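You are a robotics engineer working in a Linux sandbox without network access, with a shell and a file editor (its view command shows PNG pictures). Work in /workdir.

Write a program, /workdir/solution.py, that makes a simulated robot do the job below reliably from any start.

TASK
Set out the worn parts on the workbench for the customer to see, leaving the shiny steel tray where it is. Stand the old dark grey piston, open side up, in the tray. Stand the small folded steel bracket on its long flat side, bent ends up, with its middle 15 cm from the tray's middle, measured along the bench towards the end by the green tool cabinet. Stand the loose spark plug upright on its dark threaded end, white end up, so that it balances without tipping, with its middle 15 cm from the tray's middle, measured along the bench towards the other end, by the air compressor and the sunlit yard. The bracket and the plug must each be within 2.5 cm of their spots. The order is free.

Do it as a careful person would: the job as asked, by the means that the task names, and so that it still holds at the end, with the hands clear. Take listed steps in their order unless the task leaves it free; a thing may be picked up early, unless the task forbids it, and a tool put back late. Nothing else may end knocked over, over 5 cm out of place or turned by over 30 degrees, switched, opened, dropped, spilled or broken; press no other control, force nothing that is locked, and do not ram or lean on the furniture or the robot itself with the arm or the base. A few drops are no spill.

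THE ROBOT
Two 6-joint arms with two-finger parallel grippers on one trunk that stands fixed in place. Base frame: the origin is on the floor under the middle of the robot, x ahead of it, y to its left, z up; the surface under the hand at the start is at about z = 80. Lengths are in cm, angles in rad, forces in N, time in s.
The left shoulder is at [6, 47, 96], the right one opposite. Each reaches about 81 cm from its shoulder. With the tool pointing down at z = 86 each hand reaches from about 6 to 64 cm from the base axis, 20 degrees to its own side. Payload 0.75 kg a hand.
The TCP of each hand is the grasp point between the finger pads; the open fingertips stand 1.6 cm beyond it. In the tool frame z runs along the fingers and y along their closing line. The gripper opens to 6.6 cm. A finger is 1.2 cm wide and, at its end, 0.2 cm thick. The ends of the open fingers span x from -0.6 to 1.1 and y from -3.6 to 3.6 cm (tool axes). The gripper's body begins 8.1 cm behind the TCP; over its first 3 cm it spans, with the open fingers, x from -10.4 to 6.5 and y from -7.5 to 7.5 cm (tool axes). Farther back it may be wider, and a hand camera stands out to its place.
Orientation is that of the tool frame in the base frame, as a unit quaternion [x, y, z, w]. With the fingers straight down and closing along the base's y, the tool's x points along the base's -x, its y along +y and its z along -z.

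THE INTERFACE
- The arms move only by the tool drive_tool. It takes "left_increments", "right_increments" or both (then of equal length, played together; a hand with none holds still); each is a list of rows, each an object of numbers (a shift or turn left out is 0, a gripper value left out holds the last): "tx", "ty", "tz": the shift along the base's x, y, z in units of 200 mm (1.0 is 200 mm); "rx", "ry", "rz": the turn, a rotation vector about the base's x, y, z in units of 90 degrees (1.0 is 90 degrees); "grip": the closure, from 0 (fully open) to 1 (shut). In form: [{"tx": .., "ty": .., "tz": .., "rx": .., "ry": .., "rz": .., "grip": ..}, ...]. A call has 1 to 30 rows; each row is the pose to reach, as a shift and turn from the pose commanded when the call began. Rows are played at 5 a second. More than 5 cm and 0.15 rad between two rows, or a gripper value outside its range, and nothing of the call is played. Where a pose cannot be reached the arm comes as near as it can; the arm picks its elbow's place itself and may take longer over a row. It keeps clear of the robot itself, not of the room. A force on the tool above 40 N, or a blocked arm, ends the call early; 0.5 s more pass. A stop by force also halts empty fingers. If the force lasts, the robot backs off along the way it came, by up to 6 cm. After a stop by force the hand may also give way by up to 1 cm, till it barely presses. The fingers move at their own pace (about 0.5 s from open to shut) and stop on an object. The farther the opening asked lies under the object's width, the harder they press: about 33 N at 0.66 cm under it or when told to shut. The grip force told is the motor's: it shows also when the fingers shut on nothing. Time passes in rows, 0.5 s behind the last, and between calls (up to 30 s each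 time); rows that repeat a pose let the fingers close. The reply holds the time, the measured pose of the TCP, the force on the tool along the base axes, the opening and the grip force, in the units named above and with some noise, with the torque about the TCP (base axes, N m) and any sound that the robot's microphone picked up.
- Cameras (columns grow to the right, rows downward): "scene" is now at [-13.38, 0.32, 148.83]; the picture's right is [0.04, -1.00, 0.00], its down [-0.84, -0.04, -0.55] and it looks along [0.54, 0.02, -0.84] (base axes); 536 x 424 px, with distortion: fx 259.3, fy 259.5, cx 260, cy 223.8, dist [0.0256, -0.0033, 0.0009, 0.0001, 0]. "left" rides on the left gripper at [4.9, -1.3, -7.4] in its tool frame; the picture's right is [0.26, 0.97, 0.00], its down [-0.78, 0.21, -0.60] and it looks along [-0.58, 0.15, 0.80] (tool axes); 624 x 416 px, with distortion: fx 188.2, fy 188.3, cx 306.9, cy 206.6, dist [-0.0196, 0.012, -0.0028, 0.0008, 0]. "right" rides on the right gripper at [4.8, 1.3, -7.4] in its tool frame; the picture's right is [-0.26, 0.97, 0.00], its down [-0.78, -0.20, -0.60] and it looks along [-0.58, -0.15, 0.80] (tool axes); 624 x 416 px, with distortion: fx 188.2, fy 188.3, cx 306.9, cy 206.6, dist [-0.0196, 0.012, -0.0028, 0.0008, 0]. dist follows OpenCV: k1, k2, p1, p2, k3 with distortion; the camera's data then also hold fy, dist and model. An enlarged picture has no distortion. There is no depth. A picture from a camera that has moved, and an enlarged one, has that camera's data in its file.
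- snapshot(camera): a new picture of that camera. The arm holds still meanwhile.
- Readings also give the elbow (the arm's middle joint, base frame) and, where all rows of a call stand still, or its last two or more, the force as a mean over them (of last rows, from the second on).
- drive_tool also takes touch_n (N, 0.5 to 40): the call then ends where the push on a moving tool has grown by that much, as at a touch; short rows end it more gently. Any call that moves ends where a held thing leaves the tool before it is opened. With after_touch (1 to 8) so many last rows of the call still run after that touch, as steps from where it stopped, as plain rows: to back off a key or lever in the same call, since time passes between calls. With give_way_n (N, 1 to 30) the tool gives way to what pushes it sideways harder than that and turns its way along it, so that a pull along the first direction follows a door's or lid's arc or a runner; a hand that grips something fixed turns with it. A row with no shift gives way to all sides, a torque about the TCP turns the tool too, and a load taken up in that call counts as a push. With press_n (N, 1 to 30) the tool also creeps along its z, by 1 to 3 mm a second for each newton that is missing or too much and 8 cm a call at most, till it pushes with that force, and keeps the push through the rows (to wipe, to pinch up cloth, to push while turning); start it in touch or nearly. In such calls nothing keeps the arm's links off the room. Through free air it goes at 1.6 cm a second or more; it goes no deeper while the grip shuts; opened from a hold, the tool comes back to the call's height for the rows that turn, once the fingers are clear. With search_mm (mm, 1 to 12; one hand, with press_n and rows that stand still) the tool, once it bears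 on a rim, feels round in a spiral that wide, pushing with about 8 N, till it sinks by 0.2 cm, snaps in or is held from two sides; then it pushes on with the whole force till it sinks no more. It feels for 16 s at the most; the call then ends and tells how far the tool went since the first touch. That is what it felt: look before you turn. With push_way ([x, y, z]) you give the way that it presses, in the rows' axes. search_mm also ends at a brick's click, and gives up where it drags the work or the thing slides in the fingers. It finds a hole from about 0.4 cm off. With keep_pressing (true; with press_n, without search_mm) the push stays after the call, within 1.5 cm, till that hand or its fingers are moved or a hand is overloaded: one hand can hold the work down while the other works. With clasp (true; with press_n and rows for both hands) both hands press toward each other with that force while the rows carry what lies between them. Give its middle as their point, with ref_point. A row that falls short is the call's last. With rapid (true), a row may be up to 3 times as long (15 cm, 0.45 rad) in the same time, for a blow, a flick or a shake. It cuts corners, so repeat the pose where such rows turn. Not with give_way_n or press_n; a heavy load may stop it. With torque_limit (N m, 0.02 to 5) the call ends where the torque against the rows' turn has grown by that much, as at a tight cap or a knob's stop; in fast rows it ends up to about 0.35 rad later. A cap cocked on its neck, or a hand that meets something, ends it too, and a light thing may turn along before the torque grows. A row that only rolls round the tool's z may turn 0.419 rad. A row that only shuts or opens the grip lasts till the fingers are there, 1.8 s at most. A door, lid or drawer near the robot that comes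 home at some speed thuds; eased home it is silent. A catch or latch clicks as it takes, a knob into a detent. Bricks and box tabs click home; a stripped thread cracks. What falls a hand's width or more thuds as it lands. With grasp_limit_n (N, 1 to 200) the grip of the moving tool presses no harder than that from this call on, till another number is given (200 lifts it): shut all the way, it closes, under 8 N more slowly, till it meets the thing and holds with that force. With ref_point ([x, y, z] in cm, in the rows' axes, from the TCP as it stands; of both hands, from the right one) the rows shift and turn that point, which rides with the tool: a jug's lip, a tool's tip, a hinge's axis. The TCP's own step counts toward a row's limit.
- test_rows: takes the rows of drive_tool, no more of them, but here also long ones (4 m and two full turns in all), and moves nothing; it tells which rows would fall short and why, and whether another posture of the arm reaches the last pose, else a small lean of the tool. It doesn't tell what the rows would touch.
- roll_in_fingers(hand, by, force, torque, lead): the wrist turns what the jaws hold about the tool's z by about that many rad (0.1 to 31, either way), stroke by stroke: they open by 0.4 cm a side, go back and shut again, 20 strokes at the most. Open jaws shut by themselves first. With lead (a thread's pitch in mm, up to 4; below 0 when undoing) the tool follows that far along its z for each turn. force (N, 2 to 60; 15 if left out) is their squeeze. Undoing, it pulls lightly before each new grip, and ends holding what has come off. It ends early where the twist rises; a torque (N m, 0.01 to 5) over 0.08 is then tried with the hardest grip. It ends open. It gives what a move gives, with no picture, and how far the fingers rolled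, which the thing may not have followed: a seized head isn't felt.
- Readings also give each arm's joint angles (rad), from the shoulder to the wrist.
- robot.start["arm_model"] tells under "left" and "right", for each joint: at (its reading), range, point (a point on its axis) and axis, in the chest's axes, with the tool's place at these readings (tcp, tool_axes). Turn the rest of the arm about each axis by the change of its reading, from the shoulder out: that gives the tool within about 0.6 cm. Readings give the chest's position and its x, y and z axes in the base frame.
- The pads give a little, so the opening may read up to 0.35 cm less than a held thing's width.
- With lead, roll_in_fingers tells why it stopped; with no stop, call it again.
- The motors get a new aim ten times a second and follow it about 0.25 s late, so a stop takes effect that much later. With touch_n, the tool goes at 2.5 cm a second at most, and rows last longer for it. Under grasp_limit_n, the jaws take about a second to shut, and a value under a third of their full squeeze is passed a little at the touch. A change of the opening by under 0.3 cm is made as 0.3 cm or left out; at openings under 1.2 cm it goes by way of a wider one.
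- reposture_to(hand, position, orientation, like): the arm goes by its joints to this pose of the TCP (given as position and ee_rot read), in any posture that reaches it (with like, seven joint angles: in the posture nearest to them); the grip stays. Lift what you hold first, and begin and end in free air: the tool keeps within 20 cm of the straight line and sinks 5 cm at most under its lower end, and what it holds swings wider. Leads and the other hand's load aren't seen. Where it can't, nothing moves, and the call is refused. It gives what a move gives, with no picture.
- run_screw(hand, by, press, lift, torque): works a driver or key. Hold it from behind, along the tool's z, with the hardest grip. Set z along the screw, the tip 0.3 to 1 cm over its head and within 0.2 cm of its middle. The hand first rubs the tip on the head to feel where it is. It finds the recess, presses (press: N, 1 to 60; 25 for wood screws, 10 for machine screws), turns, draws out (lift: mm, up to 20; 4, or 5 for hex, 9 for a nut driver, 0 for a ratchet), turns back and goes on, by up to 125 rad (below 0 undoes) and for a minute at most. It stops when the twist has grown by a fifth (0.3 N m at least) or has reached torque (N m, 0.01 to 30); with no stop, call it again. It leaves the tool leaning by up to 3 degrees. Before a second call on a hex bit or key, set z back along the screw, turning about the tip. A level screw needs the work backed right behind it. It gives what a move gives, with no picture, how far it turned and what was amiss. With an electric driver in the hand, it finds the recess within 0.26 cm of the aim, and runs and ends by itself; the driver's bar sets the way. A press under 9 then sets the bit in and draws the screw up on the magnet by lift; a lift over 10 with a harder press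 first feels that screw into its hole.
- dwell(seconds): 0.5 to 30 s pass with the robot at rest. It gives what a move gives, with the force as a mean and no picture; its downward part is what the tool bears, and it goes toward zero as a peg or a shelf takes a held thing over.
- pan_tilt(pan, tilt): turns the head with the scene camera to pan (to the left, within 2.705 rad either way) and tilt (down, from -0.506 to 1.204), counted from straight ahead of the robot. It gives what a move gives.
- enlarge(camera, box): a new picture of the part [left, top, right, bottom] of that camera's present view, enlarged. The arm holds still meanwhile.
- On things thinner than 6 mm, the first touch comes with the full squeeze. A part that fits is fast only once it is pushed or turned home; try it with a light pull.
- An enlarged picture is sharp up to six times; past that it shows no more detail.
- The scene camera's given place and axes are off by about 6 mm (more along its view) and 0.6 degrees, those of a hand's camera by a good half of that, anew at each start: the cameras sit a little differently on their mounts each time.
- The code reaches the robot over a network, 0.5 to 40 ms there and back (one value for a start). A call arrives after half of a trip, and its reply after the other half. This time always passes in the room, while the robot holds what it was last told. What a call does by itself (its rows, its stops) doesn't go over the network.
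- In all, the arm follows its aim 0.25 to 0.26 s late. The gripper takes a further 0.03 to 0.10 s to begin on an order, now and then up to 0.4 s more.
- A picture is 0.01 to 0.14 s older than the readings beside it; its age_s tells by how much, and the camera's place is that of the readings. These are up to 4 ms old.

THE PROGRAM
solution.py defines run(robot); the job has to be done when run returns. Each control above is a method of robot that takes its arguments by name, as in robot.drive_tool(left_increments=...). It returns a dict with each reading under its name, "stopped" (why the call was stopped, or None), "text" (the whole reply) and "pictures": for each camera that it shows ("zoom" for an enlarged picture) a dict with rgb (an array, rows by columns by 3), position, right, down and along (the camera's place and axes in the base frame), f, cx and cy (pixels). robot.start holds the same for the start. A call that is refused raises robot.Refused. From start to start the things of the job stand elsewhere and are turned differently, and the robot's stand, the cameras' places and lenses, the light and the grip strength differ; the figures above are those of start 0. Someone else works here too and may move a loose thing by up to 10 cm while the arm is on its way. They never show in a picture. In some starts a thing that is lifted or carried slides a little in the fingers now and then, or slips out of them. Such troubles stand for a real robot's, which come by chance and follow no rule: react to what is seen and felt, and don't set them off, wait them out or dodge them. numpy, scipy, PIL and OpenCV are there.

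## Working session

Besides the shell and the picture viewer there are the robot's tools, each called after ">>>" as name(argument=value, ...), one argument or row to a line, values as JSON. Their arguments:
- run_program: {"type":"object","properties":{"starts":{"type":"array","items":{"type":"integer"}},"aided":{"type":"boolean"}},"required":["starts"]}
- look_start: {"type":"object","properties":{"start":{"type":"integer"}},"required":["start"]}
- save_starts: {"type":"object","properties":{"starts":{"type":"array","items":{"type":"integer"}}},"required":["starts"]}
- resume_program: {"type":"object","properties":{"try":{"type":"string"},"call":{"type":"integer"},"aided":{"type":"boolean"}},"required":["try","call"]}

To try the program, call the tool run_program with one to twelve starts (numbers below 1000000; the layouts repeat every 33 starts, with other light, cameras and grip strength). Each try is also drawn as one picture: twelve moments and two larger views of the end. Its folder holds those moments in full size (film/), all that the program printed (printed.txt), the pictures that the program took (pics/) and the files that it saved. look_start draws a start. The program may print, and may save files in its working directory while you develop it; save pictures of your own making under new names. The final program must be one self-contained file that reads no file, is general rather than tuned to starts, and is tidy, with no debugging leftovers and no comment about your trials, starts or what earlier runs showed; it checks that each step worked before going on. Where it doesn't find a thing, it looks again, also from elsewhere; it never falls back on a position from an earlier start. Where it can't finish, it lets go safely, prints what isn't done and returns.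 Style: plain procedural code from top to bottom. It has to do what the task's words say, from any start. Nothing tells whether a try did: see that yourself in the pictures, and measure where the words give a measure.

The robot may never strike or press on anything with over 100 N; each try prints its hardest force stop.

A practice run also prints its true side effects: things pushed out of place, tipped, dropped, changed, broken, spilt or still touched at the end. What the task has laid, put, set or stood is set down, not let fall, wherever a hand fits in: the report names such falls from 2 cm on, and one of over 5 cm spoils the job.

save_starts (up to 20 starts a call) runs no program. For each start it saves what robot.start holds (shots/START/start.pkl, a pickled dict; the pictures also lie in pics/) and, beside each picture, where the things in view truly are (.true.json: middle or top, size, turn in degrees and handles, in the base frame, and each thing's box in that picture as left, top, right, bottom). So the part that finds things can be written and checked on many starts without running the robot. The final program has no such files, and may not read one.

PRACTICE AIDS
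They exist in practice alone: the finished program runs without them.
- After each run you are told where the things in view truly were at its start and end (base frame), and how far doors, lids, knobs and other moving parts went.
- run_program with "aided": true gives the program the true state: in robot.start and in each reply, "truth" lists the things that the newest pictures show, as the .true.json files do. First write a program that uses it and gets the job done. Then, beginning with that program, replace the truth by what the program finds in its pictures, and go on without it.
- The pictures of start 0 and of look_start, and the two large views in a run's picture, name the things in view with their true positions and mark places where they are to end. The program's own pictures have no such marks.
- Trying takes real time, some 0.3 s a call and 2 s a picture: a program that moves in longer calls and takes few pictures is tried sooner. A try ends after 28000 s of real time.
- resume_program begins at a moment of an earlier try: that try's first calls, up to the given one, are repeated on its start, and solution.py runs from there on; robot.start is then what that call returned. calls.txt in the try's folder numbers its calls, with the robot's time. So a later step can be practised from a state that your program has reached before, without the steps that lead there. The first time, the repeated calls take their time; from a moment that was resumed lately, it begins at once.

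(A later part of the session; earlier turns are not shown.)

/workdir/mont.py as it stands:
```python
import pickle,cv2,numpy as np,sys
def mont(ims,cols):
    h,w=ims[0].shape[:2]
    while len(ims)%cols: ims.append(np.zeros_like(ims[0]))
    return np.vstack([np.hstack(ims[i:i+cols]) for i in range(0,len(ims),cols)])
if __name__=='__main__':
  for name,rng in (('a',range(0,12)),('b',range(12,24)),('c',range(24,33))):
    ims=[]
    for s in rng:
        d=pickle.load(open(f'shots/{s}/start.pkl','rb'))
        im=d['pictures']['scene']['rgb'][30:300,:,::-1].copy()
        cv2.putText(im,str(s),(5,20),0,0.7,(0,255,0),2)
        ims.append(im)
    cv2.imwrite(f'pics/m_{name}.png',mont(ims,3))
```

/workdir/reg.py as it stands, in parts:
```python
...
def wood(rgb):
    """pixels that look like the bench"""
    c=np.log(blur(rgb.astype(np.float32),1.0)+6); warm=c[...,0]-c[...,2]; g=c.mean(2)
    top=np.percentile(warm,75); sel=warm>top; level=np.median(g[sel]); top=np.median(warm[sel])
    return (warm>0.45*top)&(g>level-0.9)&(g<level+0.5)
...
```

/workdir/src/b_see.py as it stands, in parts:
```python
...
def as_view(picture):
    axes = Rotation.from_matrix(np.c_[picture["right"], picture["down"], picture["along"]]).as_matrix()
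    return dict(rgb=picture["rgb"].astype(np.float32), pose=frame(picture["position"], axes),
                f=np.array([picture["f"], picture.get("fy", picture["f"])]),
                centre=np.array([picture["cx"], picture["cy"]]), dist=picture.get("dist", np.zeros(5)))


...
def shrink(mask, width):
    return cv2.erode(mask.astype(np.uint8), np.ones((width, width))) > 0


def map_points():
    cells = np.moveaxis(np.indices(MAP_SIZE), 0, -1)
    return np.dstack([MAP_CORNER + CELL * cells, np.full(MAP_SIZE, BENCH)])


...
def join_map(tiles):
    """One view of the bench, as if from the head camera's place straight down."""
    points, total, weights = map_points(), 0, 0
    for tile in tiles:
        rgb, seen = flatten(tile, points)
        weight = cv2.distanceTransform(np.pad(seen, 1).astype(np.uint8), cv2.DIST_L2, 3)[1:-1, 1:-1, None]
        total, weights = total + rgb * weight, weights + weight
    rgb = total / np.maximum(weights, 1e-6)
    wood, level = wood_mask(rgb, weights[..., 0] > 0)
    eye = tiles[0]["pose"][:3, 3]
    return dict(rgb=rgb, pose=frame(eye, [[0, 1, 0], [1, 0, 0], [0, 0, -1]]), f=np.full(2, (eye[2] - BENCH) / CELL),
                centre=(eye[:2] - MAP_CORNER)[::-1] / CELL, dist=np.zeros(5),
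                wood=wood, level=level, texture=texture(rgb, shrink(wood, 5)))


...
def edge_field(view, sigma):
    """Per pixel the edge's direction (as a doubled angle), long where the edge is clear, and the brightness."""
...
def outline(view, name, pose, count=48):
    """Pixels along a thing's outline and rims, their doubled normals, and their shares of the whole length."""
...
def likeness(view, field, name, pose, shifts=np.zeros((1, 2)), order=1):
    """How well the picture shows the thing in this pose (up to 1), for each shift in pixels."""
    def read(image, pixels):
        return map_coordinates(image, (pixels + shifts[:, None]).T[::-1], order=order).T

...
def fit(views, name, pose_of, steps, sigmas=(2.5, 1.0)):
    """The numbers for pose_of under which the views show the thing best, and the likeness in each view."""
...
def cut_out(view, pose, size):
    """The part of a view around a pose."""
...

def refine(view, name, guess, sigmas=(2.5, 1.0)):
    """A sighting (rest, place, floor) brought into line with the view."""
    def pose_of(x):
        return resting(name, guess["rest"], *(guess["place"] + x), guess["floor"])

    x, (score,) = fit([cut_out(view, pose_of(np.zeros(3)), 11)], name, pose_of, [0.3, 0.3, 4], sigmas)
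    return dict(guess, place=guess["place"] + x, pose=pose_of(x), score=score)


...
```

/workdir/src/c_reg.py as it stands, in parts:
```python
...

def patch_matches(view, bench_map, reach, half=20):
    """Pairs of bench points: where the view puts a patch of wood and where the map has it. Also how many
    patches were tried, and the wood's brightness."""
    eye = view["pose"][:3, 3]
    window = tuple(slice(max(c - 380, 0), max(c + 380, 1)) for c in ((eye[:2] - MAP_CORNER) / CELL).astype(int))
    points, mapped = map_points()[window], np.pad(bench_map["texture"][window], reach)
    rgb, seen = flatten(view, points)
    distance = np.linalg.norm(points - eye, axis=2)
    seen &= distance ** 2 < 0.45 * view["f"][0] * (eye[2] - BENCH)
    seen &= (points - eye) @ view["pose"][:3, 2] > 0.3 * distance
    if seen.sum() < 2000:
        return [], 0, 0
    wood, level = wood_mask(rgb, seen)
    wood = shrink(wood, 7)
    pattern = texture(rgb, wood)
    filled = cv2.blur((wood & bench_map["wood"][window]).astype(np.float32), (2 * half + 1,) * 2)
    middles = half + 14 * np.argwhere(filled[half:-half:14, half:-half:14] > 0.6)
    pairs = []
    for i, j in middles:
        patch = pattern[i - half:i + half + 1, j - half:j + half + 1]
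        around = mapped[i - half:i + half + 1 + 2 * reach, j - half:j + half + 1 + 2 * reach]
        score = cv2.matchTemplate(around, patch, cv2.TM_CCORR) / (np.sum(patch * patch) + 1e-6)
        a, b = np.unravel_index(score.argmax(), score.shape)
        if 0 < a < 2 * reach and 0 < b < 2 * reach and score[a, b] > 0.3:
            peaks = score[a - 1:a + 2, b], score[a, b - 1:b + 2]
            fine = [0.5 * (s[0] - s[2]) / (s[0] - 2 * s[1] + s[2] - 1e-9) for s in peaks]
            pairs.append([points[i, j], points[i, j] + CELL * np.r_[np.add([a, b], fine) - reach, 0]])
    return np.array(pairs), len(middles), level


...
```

View /workdir/pics/z.png

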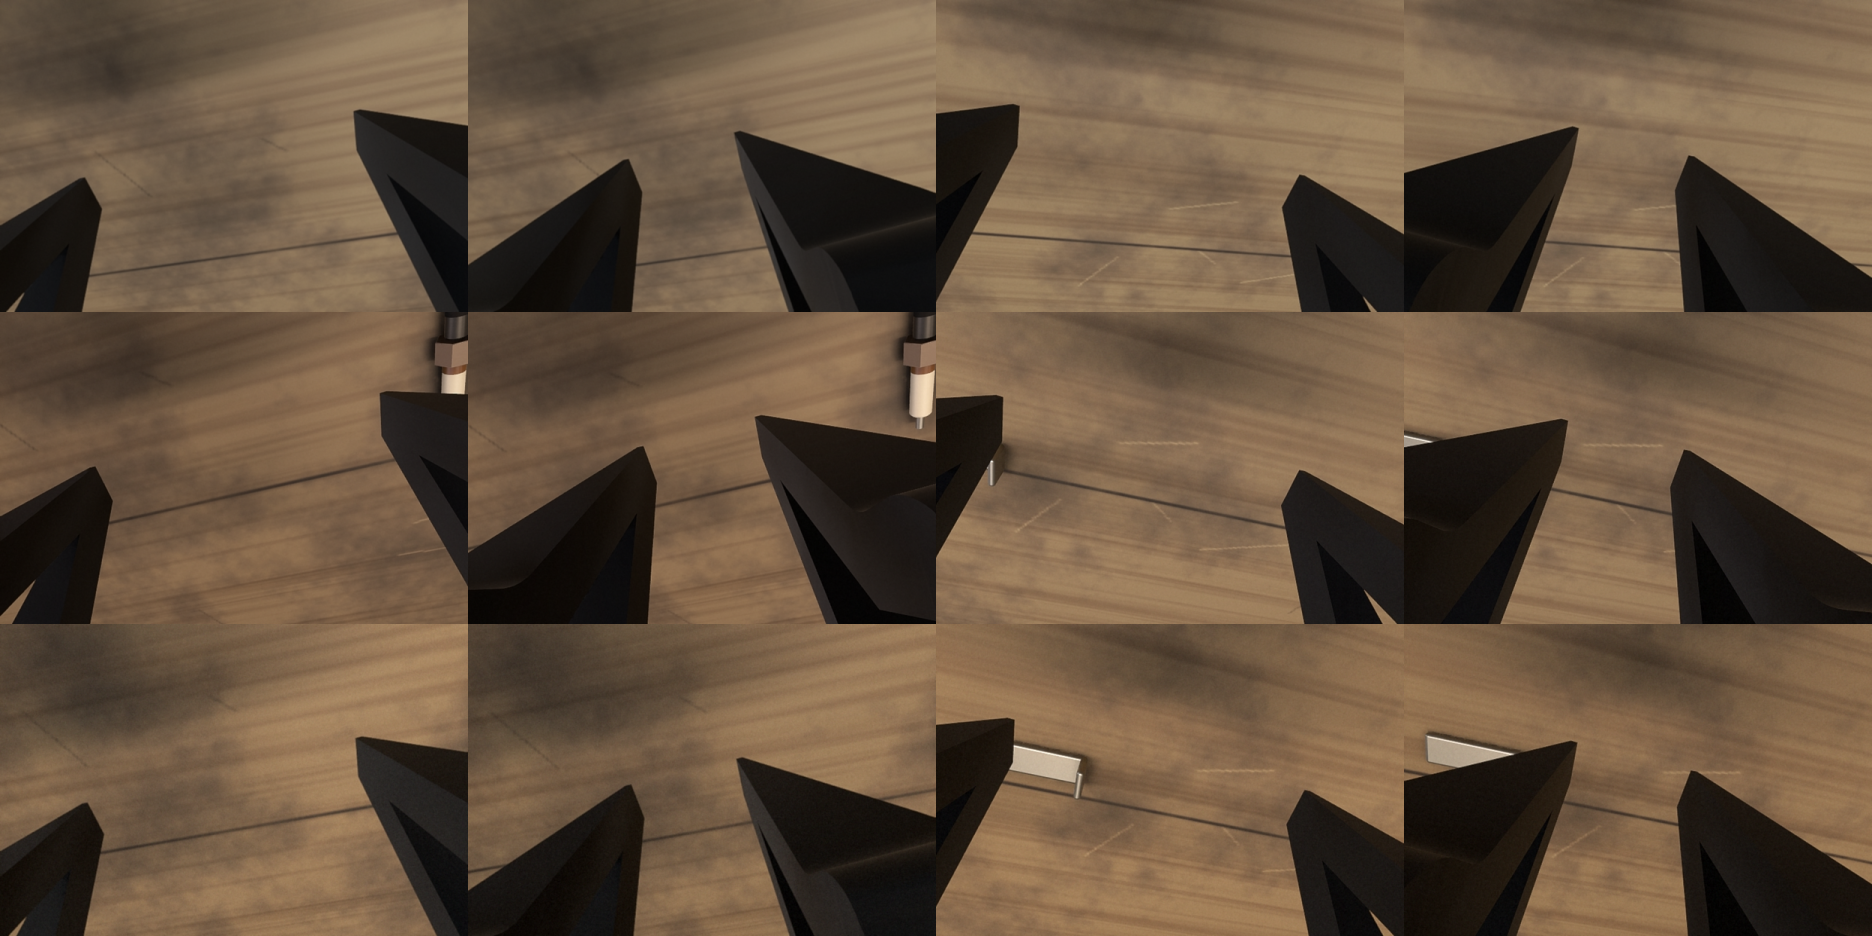

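```bash
cd /workdir && cat > src/a_head.py <<'E'
"""Set out a piston, a bracket and a spark plug on the workbench.

The head camera maps the bench and finds the parts by their outlines. The arms' readings are too coarse for
such small parts, so each hand finds its true pose by matching the bench's grain and stains in its own
camera against that map. All lengths are in cm, in the frame of the map; poses are 4 x 4 matrices.
"""
import cv2
import numpy as np
from numpy.linalg import inv, norm
from scipy.ndimage import map_coordinates
from scipy.optimize import least_squares, minimize
from scipy.spatial.transform import Rotation

BENCH = 80.0
TRAY_FLOOR = BENCH + 0.4
SPACING = 15.0                              # from the tray's middle to the bracket's and the plug's
UP = np.array([0.0, 0.0, 1.0])
CELL = 0.1                                  # size of a pixel of the map
MAP_CORNER = np.array([14.0, -54.0])
MAP_SIZE = (720, 1040)
SHOULDER = {"left": np.array([6.0, 47.0, 96.0]), "right": np.array([6.0, -47.0, 96.0])}


class Setback(Exception):
    """A step did not work; the bench has to be looked at anew."""


# ---------------------------------------------------------------- geometry

def turn(axis, degrees):
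    return Rotation.from_euler(axis, degrees, degrees=True).as_matrix()


def matrix(rotvec):
    return Rotation.from_rotvec(rotvec).as_matrix()


def frame(position, rot=np.eye(3)):
    pose = np.eye(4)
    pose[:3, :3], pose[:3, 3] = rot, position
    return pose


def placed(pose, points):
    return np.asarray(points, float) @ pose[:3, :3].T + pose[:3, 3]


def nudged(pose, shift, spin=(0, 0, 0)):
    """The pose shifted, and turned about its own origin, along the base's axes."""
    return frame(pose[:3, 3] + shift, matrix(spin) @ pose[:3, :3])


def raised(pose, height):
    return frame(pose[:3, 3] + height * UP, pose[:3, :3])


def gap(start, end):
    """The shift and the rotation vector that lead from one pose to another."""
    return np.r_[end[:3, 3] - start[:3, 3], Rotation.from_matrix(end[:3, :3] @ start[:3, :3].T).as_rotvec()]


def ring(radius, z, half_x=0.0, half_y=0.0):
    """A level circle, or a rectangle with round corners."""
    angle = (np.arange(24) + 0.5) * np.pi / 12
    c, s = np.cos(angle), np.sin(angle)
    return np.c_[radius * c + half_x * np.sign(c), radius * s + half_y * np.sign(s), np.full(24, z)]


def rod(radius, low, high):
    return np.vstack([ring(radius, low), ring(radius, high)])


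def block(xs, ys, zs):
    return np.array([[x, y, z] for x in xs for y in ys for z in zs], float)


# ---------------------------------------------------------------- the things
# Each has its origin in the middle of the side that it is to stand on, z up. "solids" are convex pieces,
# "rims" further edges that show from above, "tones" points that look lighter (+1) or darker (-1) than wood.
# "rests" gives, for each way it can lie, its pose over a point of the bench and the step in which to try yaws
# (360 where it is round). The fingers take it at "hold", where it is "width" wide.

THINGS = {
    "tray": dict(
        solids=[np.vstack([ring(2.0, 2.5, 3.5, 6.0), ring(1.6, 0.0, 3.2, 5.7)])],
        rims=[ring(1.9, 2.5, 3.5, 6.0)], tones=[],
        rests={"upright": (frame([0, 0, 0]), 6)}),
    "piston": dict(
        solids=[rod(2.6, 0, 3.6)], rims=[ring(2.6, 3.6), ring(2.3, 3.6)],
        tones=[(x, y, 1.8, -1) for x, y, _ in ring(2.0, 0)[::3]],
        rests={"upright": (frame([0, 0, 0]), 360), "lying": (frame([-1.8, 0, 2.6], turn("y", 90)), 12)},
        hold=(0, 0, 2.2), width=5.2),
    "bracket": dict(
        solids=[block((-3.35, 3.35), (-0.85, 0.85), (0, 0.3)), block((3.05, 3.35), (-0.85, 0.85), (0, 1.9))],
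        rims=[], tones=[(x, y, 0.3, 1) for x in (-2.6, 0, 2.2) for y in (-0.3, 0.3)],
        rests={"upright": (frame([0, 0, 0]), 6)},
        hold=(3.1, 0, 0.7), width=1.7),
    "plug": dict(
        solids=[rod(0.5, 0, 1.95), rod(0.85, 1.95, 3.05), rod(0.535, 3.05, 5.85), rod(0.15, 5.85, 6.6)],
        rims=[], tones=[(0, 0, 0.2, -1), (0, 0, 0.6, -1), (0, 0, 4.4, 1), (0, 0, 5.3, 1)],
        rests={"upright": (frame([0, 0, 0]), 360), "lying": (frame([-3.3, 0, 0.8], turn("y", 90)), 6)},
        hold=(0, 0, 4.6), width=1.1),
}


def resting(name, rest, place, floor=BENCH):
    """A thing at rest over place = (x, y, yaw)."""
    pose = frame([place[0], place[1], floor], turn("z", place[2])) @ THINGS[name]["rests"][rest][0]
    return dict(name=name, rest=rest, place=np.array(place, float), floor=floor, pose=pose)
E
cat > src/d_plan.py <<'E'


# ---------------------------------------------------------------- what the arms can do, and what is in their way

def tool(yaw, lean):
    """A hand's orientation: fingers down, then leaned so that they point towards yaw."""
    return turn("z", yaw) @ turn("y", 180 - lean)


def arm_to(hand, wrist):
    """The forearm's orientation and the shoulder's angle with the wrist at this point."""
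    x, y, z = wrist - SHOULDER[hand]
    reach = np.sqrt(x * x + y * y + z * z)
    line, heading = np.arccos(z / reach), np.arctan2(y, x)
    pitch = line + np.arccos(min((reach ** 2 - 36) / (60 * reach), 1))
    shoulder = line - np.arccos(min((reach ** 2 + 36) / (61.2 * reach), 1)) - 0.197
    c, s, cp, sp = np.cos(heading), np.sin(heading), np.cos(pitch), np.sin(pitch)
    return np.array([[c * cp, -s, c * sp], [s * cp, c, s * sp], [-sp, 0, cp]]), shoulder


def posture(hand, pose):
    """The wrist's place and its three joints' angles for a pose of the hand."""
    wrist = pose[:3, 3] - 20 * pose[:3, 2]
    m = arm_to(hand, wrist)[0].T @ pose[:3, :3]
    return wrist, np.array([np.arctan2(m[1, 2], m[0, 2]), np.arccos(np.clip(m[2, 2], -1, 1)), np.arctan2(m[2, 1], -m[2, 0])])


def strain(hand, pose):
    """Per limit of the arm, how near this pose takes it: 0 is at ease, 1 as near as it should ever go."""
    wrist, (roll, bend, twist) = posture(hand, pose)
    reach = norm(wrist - SHOULDER[hand])
    return np.maximum(0, [(reach - 50) / 8.7, (26 - reach) / 10, (arm_to(hand, wrist)[1] - 0.9) / 0.25,
                          (0.9 - bend) / 0.5, (bend - 1.6) / 0.4, (abs(roll) - 1.4) / 1.3, (abs(twist) - 1.6) / 1.2])


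def hand_points(opening):
    """Points on the hand, in the tool frame, each with the room that it should be given."""
    sections = [(1.6, -0.3, 1.0, 0.25), (0.8, -0.5, 1.05, 0.5), (0, -0.7, 1.1, 0.8), (-1.5, -1.0, 1.2, 1.3),
                (-3, -1.5, 1.4, 1.8), (-4.5, -2.0, 1.6, 2.3), (-6.5, -2.5, 1.8, 2.8)]
    parts = [block((back, front), np.outer((-1, 1), (opening / 2, opening / 2 + thick)).ravel(), [z])
             for z, back, front, thick in sections]
    parts += [block((-2.5, 0, 2.5), np.linspace(-7.5, 7.5, 9), (-8.1, -11)),
              block((4.5, 6.5), (-2.5, 0, 2.5), (-8.1, -10, -12)),
              block((-5, -7.5, -10.2), (-2.1, 0, 2.1), [-9.6]), block([-11.1], (-2.1, 0, 2.1), [-11.7]),
              rod(4, -15, -22)[::2]]
    points = np.vstack(parts)
    return points, np.minimum(0.15 * (1.6 - points[:, 2]), 1.2)


def relief(things):
    """The height of whatever stands on the bench, cell by cell of the map, with some room around it."""
    def paint(outline_points, height):
        hull = cv2.convexHull(((outline_points[:, :2] - MAP_CORNER) / CELL)[:, ::-1].astype(np.int32))
        return cv2.fillConvexPoly(np.full(MAP_SIZE, BENCH, np.float32), hull, float(height))

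    heights = np.full(MAP_SIZE, BENCH, np.float32)
    for thing in things:
        for solid in THINGS[thing["name"]]["solids"]:
            corners = placed(thing["pose"], solid)
            layer = paint(corners, corners[:, 2].max())
            if thing["name"] == "tray":
                layer[paint(placed(thing["pose"], ring(1.1, 0, 3.5, 6.0)), TRAY_FLOOR) > BENCH] = TRAY_FLOOR
            heights = np.maximum(heights, layer)
    return cv2.dilate(heights, cv2.getStructuringElement(cv2.MORPH_ELLIPSE, (13, 13)))


def cells_of(points):
    cells = np.clip((np.asarray(points)[..., :2] - MAP_CORNER) / CELL, 0, np.subtract(MAP_SIZE, 1)).astype(int)
    return cells[..., 0], cells[..., 1]


def headroom(heights, points):
    return points[:, 2] - heights[cells_of(points)]


def opening_for(name):
    return min(THINGS[name]["width"] + 2.4, 6.6)


def grips(thing):
    """Poses in which a hand could take the thing, with the fingertips just clear of the floor."""
    kind = THINGS[thing["name"]]
    is_round = kind["rests"][thing["rest"]][1] == 360
    for yaw in range(0, 360, 15) if is_round else thing["place"][2] + np.array([0, 180]):
        for lean in range(-50, 51, 5 + 5 * is_round):
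            rot = tool(yaw, lean)
            pose = frame(placed(thing["pose"], kind["hold"]) - 0.35 * rot[:, 0], rot)
            too_low = thing["floor"] + 0.1 - placed(pose, block((-0.3, 1.0), [0], [1.6]))[:, 2].min()
            yield nudged(pose, rot[:, 2] * max(too_low, 0) / rot[2, 2])


def best_transfer(things, thing, goals):
    """The easiest way to bring a thing to one of the goals in one grip, as (cost, hand, grip, goal), or None."""
    heights = relief(other for other in things.values() if other["name"] != thing["name"])
    points, room = hand_points(opening_for(thing["name"]))

    def cost(hand, pose):
        strains = np.maximum(strain(hand, pose), strain(hand, raised(pose, 6)))
        if strains.max() > 1:
            return np.inf
        spare = headroom(heights, placed(pose, points)) - room
        return np.inf if spare.min() < 0 else np.sum(strains ** 2) + np.exp(-spare[room > 1].min()) + 1 + pose[2, 2]

    plans = []
    for pick in grips(thing):
        grip = inv(thing["pose"]) @ pick
        for hand in SHOULDER:
            pick_cost = cost(hand, pick)
            for goal in goals if pick_cost < np.inf else []:
                put = goal["pose"] @ grip
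                swing = norm(posture(hand, put)[1] - posture(hand, pick)[1])
                plans.append((pick_cost + cost(hand, put) + 0.15 * swing + goal["cost"](put), hand, grip, goal))
    return min((plan for plan in plans if plan[0] < np.inf), key=lambda plan: plan[0], default=None)
E
cat > t_plan.py <<'E'
import pickle,sys,time,glob,json
exec(''.join(open(f).read() for f in sorted(glob.glob('src/[ad]_*.py'))))
np.set_printoptions(precision=2,suppress=True,linewidth=190)
def desc(h,p):
    z=p[:3,2]; yaw=np.degrees(np.arctan2(-p[0,1],p[1,1])); lean=np.degrees(np.arctan2(z[:2]@[np.cos(np.radians(yaw)),np.sin(np.radians(yaw))],-z[2]))
    return f"y{yaw:.0f} l{lean:.0f} r{norm(posture(h,p)[0]-SHOULDER[h]):.0f}"
for s in map(int,sys.argv[1:]):
    d={x['name']:x for x in json.load(open(f'shots/{s}/pics/000_scene.true.json'))['things']}
    for c in('left','right'):
        for x in json.load(open(f'shots/{s}/pics/000_{c}.true.json'))['things']: d.setdefault(x['name'],x)
    try: g=lambda n:d[n]['centre'][:2]; T={'tray':resting('tray','upright',g('parts tray')+[0]),'piston':resting('piston','upright',g('old piston')+[0]),'bracket':resting('bracket','upright',g('steel bracket')+[90]),'plug':resting('plug','lying',g('old spark plug')+[0])}
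    except KeyError as e: print(s,'missing',e); continue
    out=f"{s} T{g('parts tray')}"; t=time.time()
    for n,dy,fl in(('piston',0,TRAY_FLOOR),('bracket',15,BENCH),('plug',-15,BENCH)):
        x,y=g('parts tray')
        goals=[dict(resting(n,'upright',[x,y+dy,yaw],fl),cost=(lambda p:1.5*abs(p[1,1])) if n=='plug' else lambda p:0) for yaw in range(0,360,15)]
        p=best_transfer(T,T[n],goals)
        if p is None: out+=f" | {n} NONE {T[n]['place'][:2]}"; T[n]=goals[0]; continue
        c,h,grip,goal=p; out+=f" | {h[0]} {c:.1f} {desc(h,T[n]['pose']@grip)} > {desc(h,goal['pose']@grip)}"; T[n]=goal
    print(out,round(time.time()-t,1))
E
python t_plan.py $(seq 0 32)
```

```text
0 T[51.2, -12.9] | r 0.4 y75 l20 r52 > y60 l20 r51 | l 1.2 y-90 l15 r36 > y-45 l15 r56 | r 2.1 y-0 l-25 r50 > y90 l65 r45 0.9
1 T[55.0, 2.4] | l 1.4 y-0 l30 r44 > y-30 l30 r57 | l 0.2 y-90 l10 r45 > y-45 l10 r51 | r 2.5 y-0 l-20 r56 > y90 l70 r51 1.0
2 T[52.6, -10.4] | r 1.6 y30 l40 r56 > y-15 l40 r53 | l 1.2 y-90 l15 r33 > y-45 l15 r55 | r 2.3 y-0 l-25 r53 > y90 l65 r47 0.8
3 T[60.5, 4.0] | l 2.2 y-0 l40 r48 > y-30 l40 r57 | l 1.0 y-90 l15 r32 > y-30 l15 r53 | r 2.8 y-0 l-25 r57 > y75 l65 r53 1.1
4 T[57.2, -10.8] | r 1.5 y45 l30 r56 > y15 l30 r54 | l 1.3 y-90 l25 r39 > y-45 l25 r55 | r 1.8 y-0 l-25 r53 > y90 l65 r51 0.6
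5 T[50.2, -6.7] | r 0.7 y-15 l20 r37 > y30 l20 r54 | l 0.4 y-90 l15 r41 > y-60 l15 r51 | r 1.5 y-0 l-30 r52 > y90 l60 r45 1.0
6 T[57.9, 5.6] | l 1.8 y-45 l30 r55 > y-30 l30 r57 | l 0.5 y-90 l10 r36 > y-45 l10 r52 | r 2.9 y-0 l-20 r56 > y90 l70 r55 0.9
7 T[61.5, -9.5] | r 1.6 y-15 l30 r49 > y30 l30 r57 | l 1.7 y-90 l30 r40 > y-45 l30 r56 | r 1.6 y-0 l-30 r49 > y75 l60 r51 0.7
8 T[48.0, 5.0] | l 0.6 y15 l20 r40 > y-30 l20 r53 | l 0.0 y-90 l0 r45 > y-75 l0 r48 | r 1.8 y-0 l-30 r55 > y90 l60 r46 1.0
9 T[53.0, -13.8] | r 0.4 y-0 l20 r47 > y-0 l20 r53 | l 1.2 y-90 l20 r42 > y-45 l20 r56 | r 2.1 y-0 l-25 r54 > y90 l65 r47 1.0
10 T[53.8, -1.7] | r 1.3 y-0 l30 r51 > y30 l30 r57 | l 0.2 y-90 l15 r49 > y-60 l15 r51 | plug NONE [41.4 -8. ] 1.0
11 T[49.3, -11.3] | r 0.4 y45 l20 r52 > y15 l20 r51 | l 0.7 y-90 l15 r36 > y-60 l15 r54 | r 2.4 y-0 l-25 r53 > y90 l65 r43 1.0
12 T[54.9, 5.2] | l 1.1 y-15 l30 r52 > y-15 l30 r56 | l 0.3 y-90 l10 r35 > y-60 l10 r51 | r 1.7 y-0 l-25 r53 > y90 l65 r52 1.0
13 T[50.1, 3.2] | l 0.8 y-0 l30 r45 > y-15 l30 r54 | l 0.2 y-90 l0 r34 > y-75 l0 r51 | r 1.8 y-0 l-25 r53 > y90 l65 r47 1.1
14 T[55.9, -6.1] | r 1.5 y60 l30 r55 > y30 l30 r55 | l 0.5 y-90 l20 r50 > y-45 l20 r53 | r 1.8 y-0 l-25 r53 > y90 l65 r50 1.0
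15 T[59.3, -5.4] | r 1.7 y-15 l40 r49 > y15 l40 r56 | l 1.1 y-90 l20 r43 > y-45 l20 r55 | r 1.9 y-0 l-25 r53 > y90 l65 r54 0.9
16 T[59.0, -1.9] | r 2.3 y-15 l40 r44 > y30 l40 r57 | l 0.5 y-90 l25 r50 > y-60 l25 r53 | r 2.1 y-0 l-25 r54 > y90 l65 r54 0.9
17 T[56.8, 2.5] | l 1.7 y-0 l40 r47 > y-15 l40 r57 | l 0.7 y-90 l10 r30 > y-45 l10 r53 | r 1.8 y-0 l-25 r53 > y90 l65 r53 1.0
18 T[63.2, -5.5] | r 2.9 y-15 l50 r48 > y15 l50 r57 | l 1.4 y-90 l30 r42 > y-45 l30 r55 | r 1.8 y-0 l-30 r52 > y75 l60 r53 0.8
19 T[61.6, -4.3] | r 2.3 y120 l40 r50 > y45 l40 r58 | l 1.1 y-90 l25 r36 > y-45 l25 r55 | r 2.1 y-0 l-25 r53 > y75 l65 r52 1.2
20 T[51.5, -9.3] | r 0.6 y-15 l20 r40 > y15 l20 r54 | l 0.9 y-90 l15 r33 > y-45 l15 r53 | r 1.7 y-0 l-25 r50 > y90 l65 r46 1.0
21 T[54.6, -9.8] | r 0.8 y-0 l30 r44 > y-0 l30 r54 | l 1.1 y-90 l20 r34 > y-45 l20 r54 | r 1.6 y-0 l-25 r50 > y90 l65 r49 1.3
22 T[54.5, -7.4] | r 1.0 y15 l30 r53 > y15 l30 r54 | l 0.8 y-90 l20 r37 > y-60 l20 r53 | r 1.9 y-0 l-25 r53 > y90 l65 r49 0.7
23 T[56.5, -7.0] | r 1.2 y30 l30 r53 > y15 l30 r56 | l 0.6 y-90 l20 r48 > y-45 l20 r54 | r 1.4 y-0 l-30 r52 > y90 l60 r51 1.0
24 T[63.1, 5.8] | l 2.7 y-120 l40 r41 > y-45 l40 r58 | l 0.9 y-90 l20 r32 > y-45 l20 r54 | r 3.2 y-0 l-25 r57 > y75 l65 r56 0.9
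25 T[57.9, -8.9] | r 1.2 y30 l30 r53 > y15 l30 r56 | l 0.9 y-90 l25 r50 > y-45 l25 r55 | r 1.5 y-0 l-25 r50 > y90 l65 r52 1.0
26 T[60.7, 2.0] | l 2.9 y-0 l50 r50 > y-15 l50 r57 | l 0.8 y-90 l20 r38 > y-45 l20 r53 | r 1.8 y-0 l-30 r52 > y75 l60 r53 1.3
27 T[52.0, -15.4] | r 0.4 y-15 l20 r40 > y0 l20 r51 | l 1.3 y-90 l25 r36 > y-60 l25 r55 | r 2.1 y-0 l-25 r50 > y90 l65 r46 1.1
28 T[58.8, 1.8] | l 2.3 y-0 l40 r47 > y-30 l40 r57 | l 0.9 y-90 l10 r35 > y-30 l10 r55 | r 2.0 y-0 l-25 r53 > y90 l65 r55 1.4
29 T[51.0, -5.8] | r 0.8 y-0 l30 r45 > y15 l30 r53 | l 0.6 y-90 l10 r36 > y-45 l10 r53 | r 1.9 y-0 l-25 r53 > y90 l65 r46 1.3
30 T[56.6, -3.8] | r 1.4 y105 l30 r49 > y45 l30 r57 | l 0.5 y-90 l20 r48 > y-60 l20 r53 | r 1.8 y-0 l-25 r53 > y90 l65 r51 0.9
31 T[56.9, -9.1] | r 1.0 y-0 l30 r46 > y15 l30 r55 | l 0.8 y-90 l25 r50 > y-60 l25 r55 | r 1.6 y-0 l-25 r50 > y90 l65 r51 1.2
32 T[48.8, 2.7] | l 0.9 y-30 l30 r53 > y-15 l30 r54 | l 0.1 y-90 l0 r39 > y-60 l0 r50 | r 1.8 y-0 l-30 r55 > y90 l60 r46 0.9
```

```bash
cd /workdir && python - <<'E'
p='/workdir/src/a_head.py'; s=open(p).read()
s=s.replace('''rests={"upright": (frame([0, 0, 0]), 360), "lying": (frame([-3.3, 0, 0.8], turn("y", 90)), 6)},''','''rests={"lying": (frame([-3.3, 0, 0.8], turn("y", 90)), 6), "upright": (frame([0, 0, 0]), 360)},''')
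s=s.replace('''# "rests" gives, for each way it can lie, its pose over a point of the bench and the step in which to try yaws
# (360 where it is round). The fingers take it at "hold", where it is "width" wide.''','''# "rests" gives, for each way it can lie (the likeliest first), its pose over a point of the bench and the step in
# which to try yaws (360 where it is round). The fingers take it at "hold", where it is "width" wide.''')
open(p,'w').write(s)
p='/workdir/src/b_see.py'; s=open(p).read()
i=s.index('def refine(')
s=s[:i]+'''def refine(view, thing, sigmas=(2.5, 1.0)):
    """A resting thing brought into line with the view, with its likeness as "score"."""
    def moved(x):
        return resting(thing["name"], thing["rest"], thing["place"] + x, thing["floor"])

    x, (score,) = fit([cut_out(view, thing["pose"], 11)], thing["name"], lambda x: moved(x)["pose"], [0.3, 0.3, 4], sigmas)
    return dict(moved(x), score=score)


def search(bench, name, tray, doubts):
    """The best sighting of a thing anywhere within reach. Sightings like one of the doubts count for less."""
    def floor_at(x, y):
        inside = tray and np.all(np.abs(placed(inv(tray["pose"]), [x, y, 0])[:2]) < (5, 7.5))
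        return TRAY_FLOOR if inside else BENCH

    def credit(thing):
        doubted = sum(doubt["name"] == name and doubt["rest"] == thing["rest"]
                      and norm(doubt["place"][:2] - thing["place"][:2]) < 2 for doubt in doubts)
        return thing["score"] - 0.1 * doubted - 0.04 * (thing["rest"] != list(rests)[0])

    rests, field = THINGS[name]["rests"], edge_field(bench, 2.0)
    near_odd = cv2.dilate(shrink(shrink(bench["top"], 9) & ~bench["wood"], 3).astype(np.uint8), np.ones((45, 45)))
    shifts = np.mgrid[-30:31:3, -30:31:3].reshape(2, -1).T
    guesses = []
    for x, y, z in map_points()[30::60, 30::60][cv2.dilate(near_odd, np.ones((21, 21)))[30::60, 30::60] > 0]:
        if min(norm([x, y, z] - shoulder) for shoulder in SHOULDER.values()) > 79:
            continue
        for rest, (_, step) in rests.items():
            yaws = np.arange(0, 180 if name == "tray" else 360, step)
            scores = np.array([likeness(bench, field, name, resting(name, rest, (x, y, yaw), floor_at(x, y))["pose"], shifts, 0)
                               for yaw in yaws])
            best = scores.max(1).argmax()
            for i in {best, (best + len(yaws) // 2) % len(yaws)}:
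                spot = [x, y] + CELL * shifts[scores[i].argmax(), ::-1]
                guesses.append(dict(resting(name, rest, (*spot, yaws[i]), floor_at(*spot)), score=scores[i].max()))
    found = [refine(bench, guess) for guess in sorted(guesses, key=credit)[-8:]]
    note("search", name, [(f["rest"][0], f["place"].round(1).tolist(), round(f["score"], 2)) for f in found])  #D
    return max((thing for thing in found if credit(thing) > LIKE), key=credit, default=None)
'''
s=s.replace('np.linalg.norm','norm')
s=s.replace('''    eye = tiles[0]["pose"][:3, 3]
    return dict(rgb=rgb,''','''    _, labels, stats, _ = cv2.connectedComponentsWithStats(wood.astype(np.uint8))
    planks = np.isin(labels, 1 + np.flatnonzero(stats[1:, 4] > 0.1 * stats[1:, 4].max())).astype(np.uint8)
    top = cv2.fillConvexPoly(np.zeros(MAP_SIZE, np.uint8), cv2.convexHull(cv2.findNonZero(planks)), 1) > 0
    eye = tiles[0]["pose"][:3, 3]
    return dict(rgb=rgb,''').replace("wood=wood, level=level,","wood=wood, top=top, level=level,")
open(p,'w').write(s)
p='/workdir/src/c_reg.py'; s=open(p).read(); s=s.replace('np.linalg.norm','norm').replace('bench_map','bench'); open(p,'w').write(s)
p='/workdir/src/a_head.py'; s=open(p).read()
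s=s.replace('''SHOULDER = {''','''LIKE = 0.5                                  # the likeness from which a thing counts as seen
SHOULDER = {''')
s=s.replace('''from scipy.spatial.transform import Rotation
''','''from scipy.spatial.transform import Rotation
import pickle, time  #D
np.set_printoptions(precision=2, suppress=True, linewidth=250)  #D
T0, KEPT = time.process_time(), []  #D
def note(*a): open("log.txt", "a").write(f"{time.process_time() - T0:5.0f} " + " ".join(str(np.round(x, 2)) if isinstance(x, (float, np.ndarray)) else str(x) for x in a) + "\\n")  #D
def keep(tag, view, name=None, pose=None):  #D
    v = cut_out(view, pose, 7 if name != "tray" else 11); k = 420 / max(v["rgb"].shape[:2]); im = cv2.resize(v["rgb"][..., ::-1].astype(np.uint8), None, fx=k, fy=k, interpolation=cv2.INTER_CUBIC)  #D
    p, _, s = outline(v, name, pose); KEPT.append(tag)  #D
    for q in p[s > 0]: cv2.circle(im, tuple(np.clip((q + 0.5) * k - 0.5, -99, 999).round().astype(int).tolist()), 1, (0, 255, 0), -1)  #D
    cv2.imwrite(f"k{len(KEPT):02d}_{tag}.png", im)  #D
def deg(g): return np.r_[g[:3], np.degrees(g[3:])]  #D
''')
open(p,'w').write(s)
E
cat > t_find.py <<'E'
import pickle,sys,time,glob
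exec(''.join(open(f).read() for f in sorted(glob.glob('src/[ab]_*.py'))))
from mont import mont
N={'tray':'parts tray','piston':'old piston','bracket':'steel bracket','plug':'old spark plug'}
ims=[]; L=[]
def note(*a): L.append(a)
for d in sys.argv[1:]:
    st,log=pickle.load(open(d+'/log.pkl','rb')); tr=pickle.load(open(d+'/moves.pkl','rb'))[1]
    t=time.time(); M=join_map([as_view(r['pictures']['zoom']) for tag,cam,r,last in log if tag=='map'])
    out=f'{d[5:]}'; tray=None
    for n in N:
        b=search(M,n,tray,[]); tray=tray or b
        others=[(g[2],g[0],round(norm(g[1][:2]-b['place'][:2]))) for g in L[-1][2] if norm(g[1][:2]-b['place'][:2])>1 or (n in('bracket','plug') and abs((g[1][2]-b['place'][2]+180)%360-180)>20) or g[0]!=b['rest'][0]]
        o=max(others+[(0,'',0)])
        out+=f" | {b['rest'][0]} {b['place'][:2]-tr[N[n]]['centre'][:2]} {b['place'][2]:.0f} s{b['score']:.2f}/{o[0]:.2f}{o[1]}{o[2]}"
    print(out,round(time.time()-t,1),flush=True)
E
(python t_find.py runs/006_start{0,3,6,7,18,28} runs/007_start{1,2,4} > /tmp/a.txt &  python t_find.py runs/007_start{5,8,10,11,13,14,17,19,22} > /tmp/b.txt; wait); cat /tmp/a.txt /tmp/b.txt
```

```text
006_start0 | u [-1.4   1.71] 1 s0.70/0.50u2 | u [-1.25  1.4 ] 20 s0.75/0.65l1 | u [-1.29  1.26] 91 s0.75/0.68u0 | l [-1.1   1.53] 0 s0.65/0.44l65 30.1
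006_start3 | u [ 1.68 -0.12] -0 s0.74/0.29u27 | u [0.83 0.03] -5 s0.75/0.58l1 | u [0.86 0.25] 90 s0.73/0.67u0 | l [ 0.88 -0.14] -1 s0.65/0.48u1 22.6
006_start6 | u [-1.01 -0.02] 0 s0.68/0.41u3 | u [-0.55 -0.  ] 11 s0.76/0.70l1 | u [-0.53 -0.15] 90 s0.73/0.67u0 | l [-0.57  0.04] 0 s0.68/0.43l66 28.3
006_start7 | u [-0.57 -0.52] 1 s0.75/0.37u11 | u [-0.6  -0.57] -13 s0.79/0.77l1 | u [-0.76 -0.32] 90 s0.72/0.68u0 | l [-0.7  -0.75] 360 s0.65/0.46l80 44.2
006_start18 | u [ 1.33 -0.77] 1 s0.72/0.49u3 | u [ 0.67 -0.79] -23 s0.80/0.78l1 | u [ 0.89 -0.6 ] 91 s0.71/0.67u0 | l [ 0.65 -1.06] -0 s0.65/0.45l36 41.2
006_start28 | u [-2.02 -0.11] -1 s0.64/0.50u1 | u [-1.25 -0.07] 11 s0.67/0.57l61 | u [-1.21 -0.15] 90 s0.75/0.69u0 | l [-1.43  0.1 ] -0 s0.67/0.45l17 46.6
007_start1 | u [-0.92  0.35] 0 s0.76/0.40u3 | u [-0.86  0.16] 20 s0.76/0.64l1 | u [-0.77  0.34] 90 s0.71/0.66u0 | l [-0.76  0.18] 1 s0.67/0.44l66 40.3
007_start2 | u [0.18 0.81] -0 s0.72/0.43u3 | u [0.53 0.75] -15 s0.78/0.71l1 | u [0.58 0.87] 90 s0.76/0.71u0 | l [0.32 0.87] 0 s0.65/0.44u1 45.0
007_start4 | u [1.33 0.45] 1 s0.75/0.52u1 | u [1.16 0.37] -18 s0.77/0.71l1 | u [1.05 0.35] 91 s0.72/0.66u0 | l [1.19 0.22] -0 s0.65/0.44l68 43.9
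007_start5 | u [-0.45  1.21] 0 s0.72/0.36u2 | u [-0.16  1.2 ] 0 s0.75/0.62l1 | u [-0.36  0.9 ] 90 s0.67/0.58u0 | l [-0.23  1.24] 0 s0.65/0.43l67 29.9
007_start8 | u [-1.25  0.77] 0 s0.74/0.52u3 | u [-1.07  0.64] -11 s0.74/0.61l1 | u [-1.08  0.84] 90 s0.70/0.62u1 | l [-1.13  0.78] 0 s0.66/0.46l67 29.2
007_start10 | u [-0.5   0.14] 1 s0.67/0.49u2 | u [-0.19 -0.03] 15 s0.74/0.66l1 | u [-0.32  0.01] 91 s0.68/0.60u0 | l [-0.21  0.12] 1 s0.67/0.44l64 34.6
007_start11 | u [ 1.22 -0.19] 1 s0.73/0.51u3 | u [ 0.54 -0.2 ] 18 s0.81/0.72l1 | u [0.37 0.07] 91 s0.68/0.61u0 | l [ 0.94 -0.42] 1 s0.65/0.43l66 39.0
007_start13 | u [-1.16 -0.18] 1 s0.67/0.50u2 | u [-0.7  -0.23] -21 s0.74/0.61l1 | u [-0.65 -0.43] 90 s0.69/0.62u0 | l [-0.83  0.  ] -0 s0.67/0.43l65 42.8
007_start14 | u [-0.01 -1.39] 0 s0.75/0.49u1 | u [ 0.29 -1.17] -13 s0.76/0.64l1 | u [ 0.22 -1.19] 90 s0.68/0.59u0 | l [ 0.07 -1.17] -1 s0.65/0.44l66 40.4
007_start17 | u [1.45 1.25] -0 s0.74/0.46u3 | u [1.29 1.17] 11 s0.77/0.72l1 | u [1.27 1.17] 90 s0.68/0.62u0 | l [1.25 1.2 ] -0 s0.66/0.43l67 43.1
007_start19 | u [-0.02  0.89] 1 s0.75/0.32u43 | u [-0.16  0.7 ] 8 s0.75/0.64l1 | u [-0.15  1.01] 90 s0.64/0.56u0 | l [-0.08  0.59] 0 s0.64/0.47l18 39.8
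007_start22 | u [-1.75 -0.4 ] 0 s0.62/0.46u1 | u [-1.32 -0.54] 17 s0.73/0.66l1 | u [-1.15 -0.59] 90 s0.70/0.64u0 | l [-1.31 -0.41] 0 s0.66/0.45l64 53.0
```

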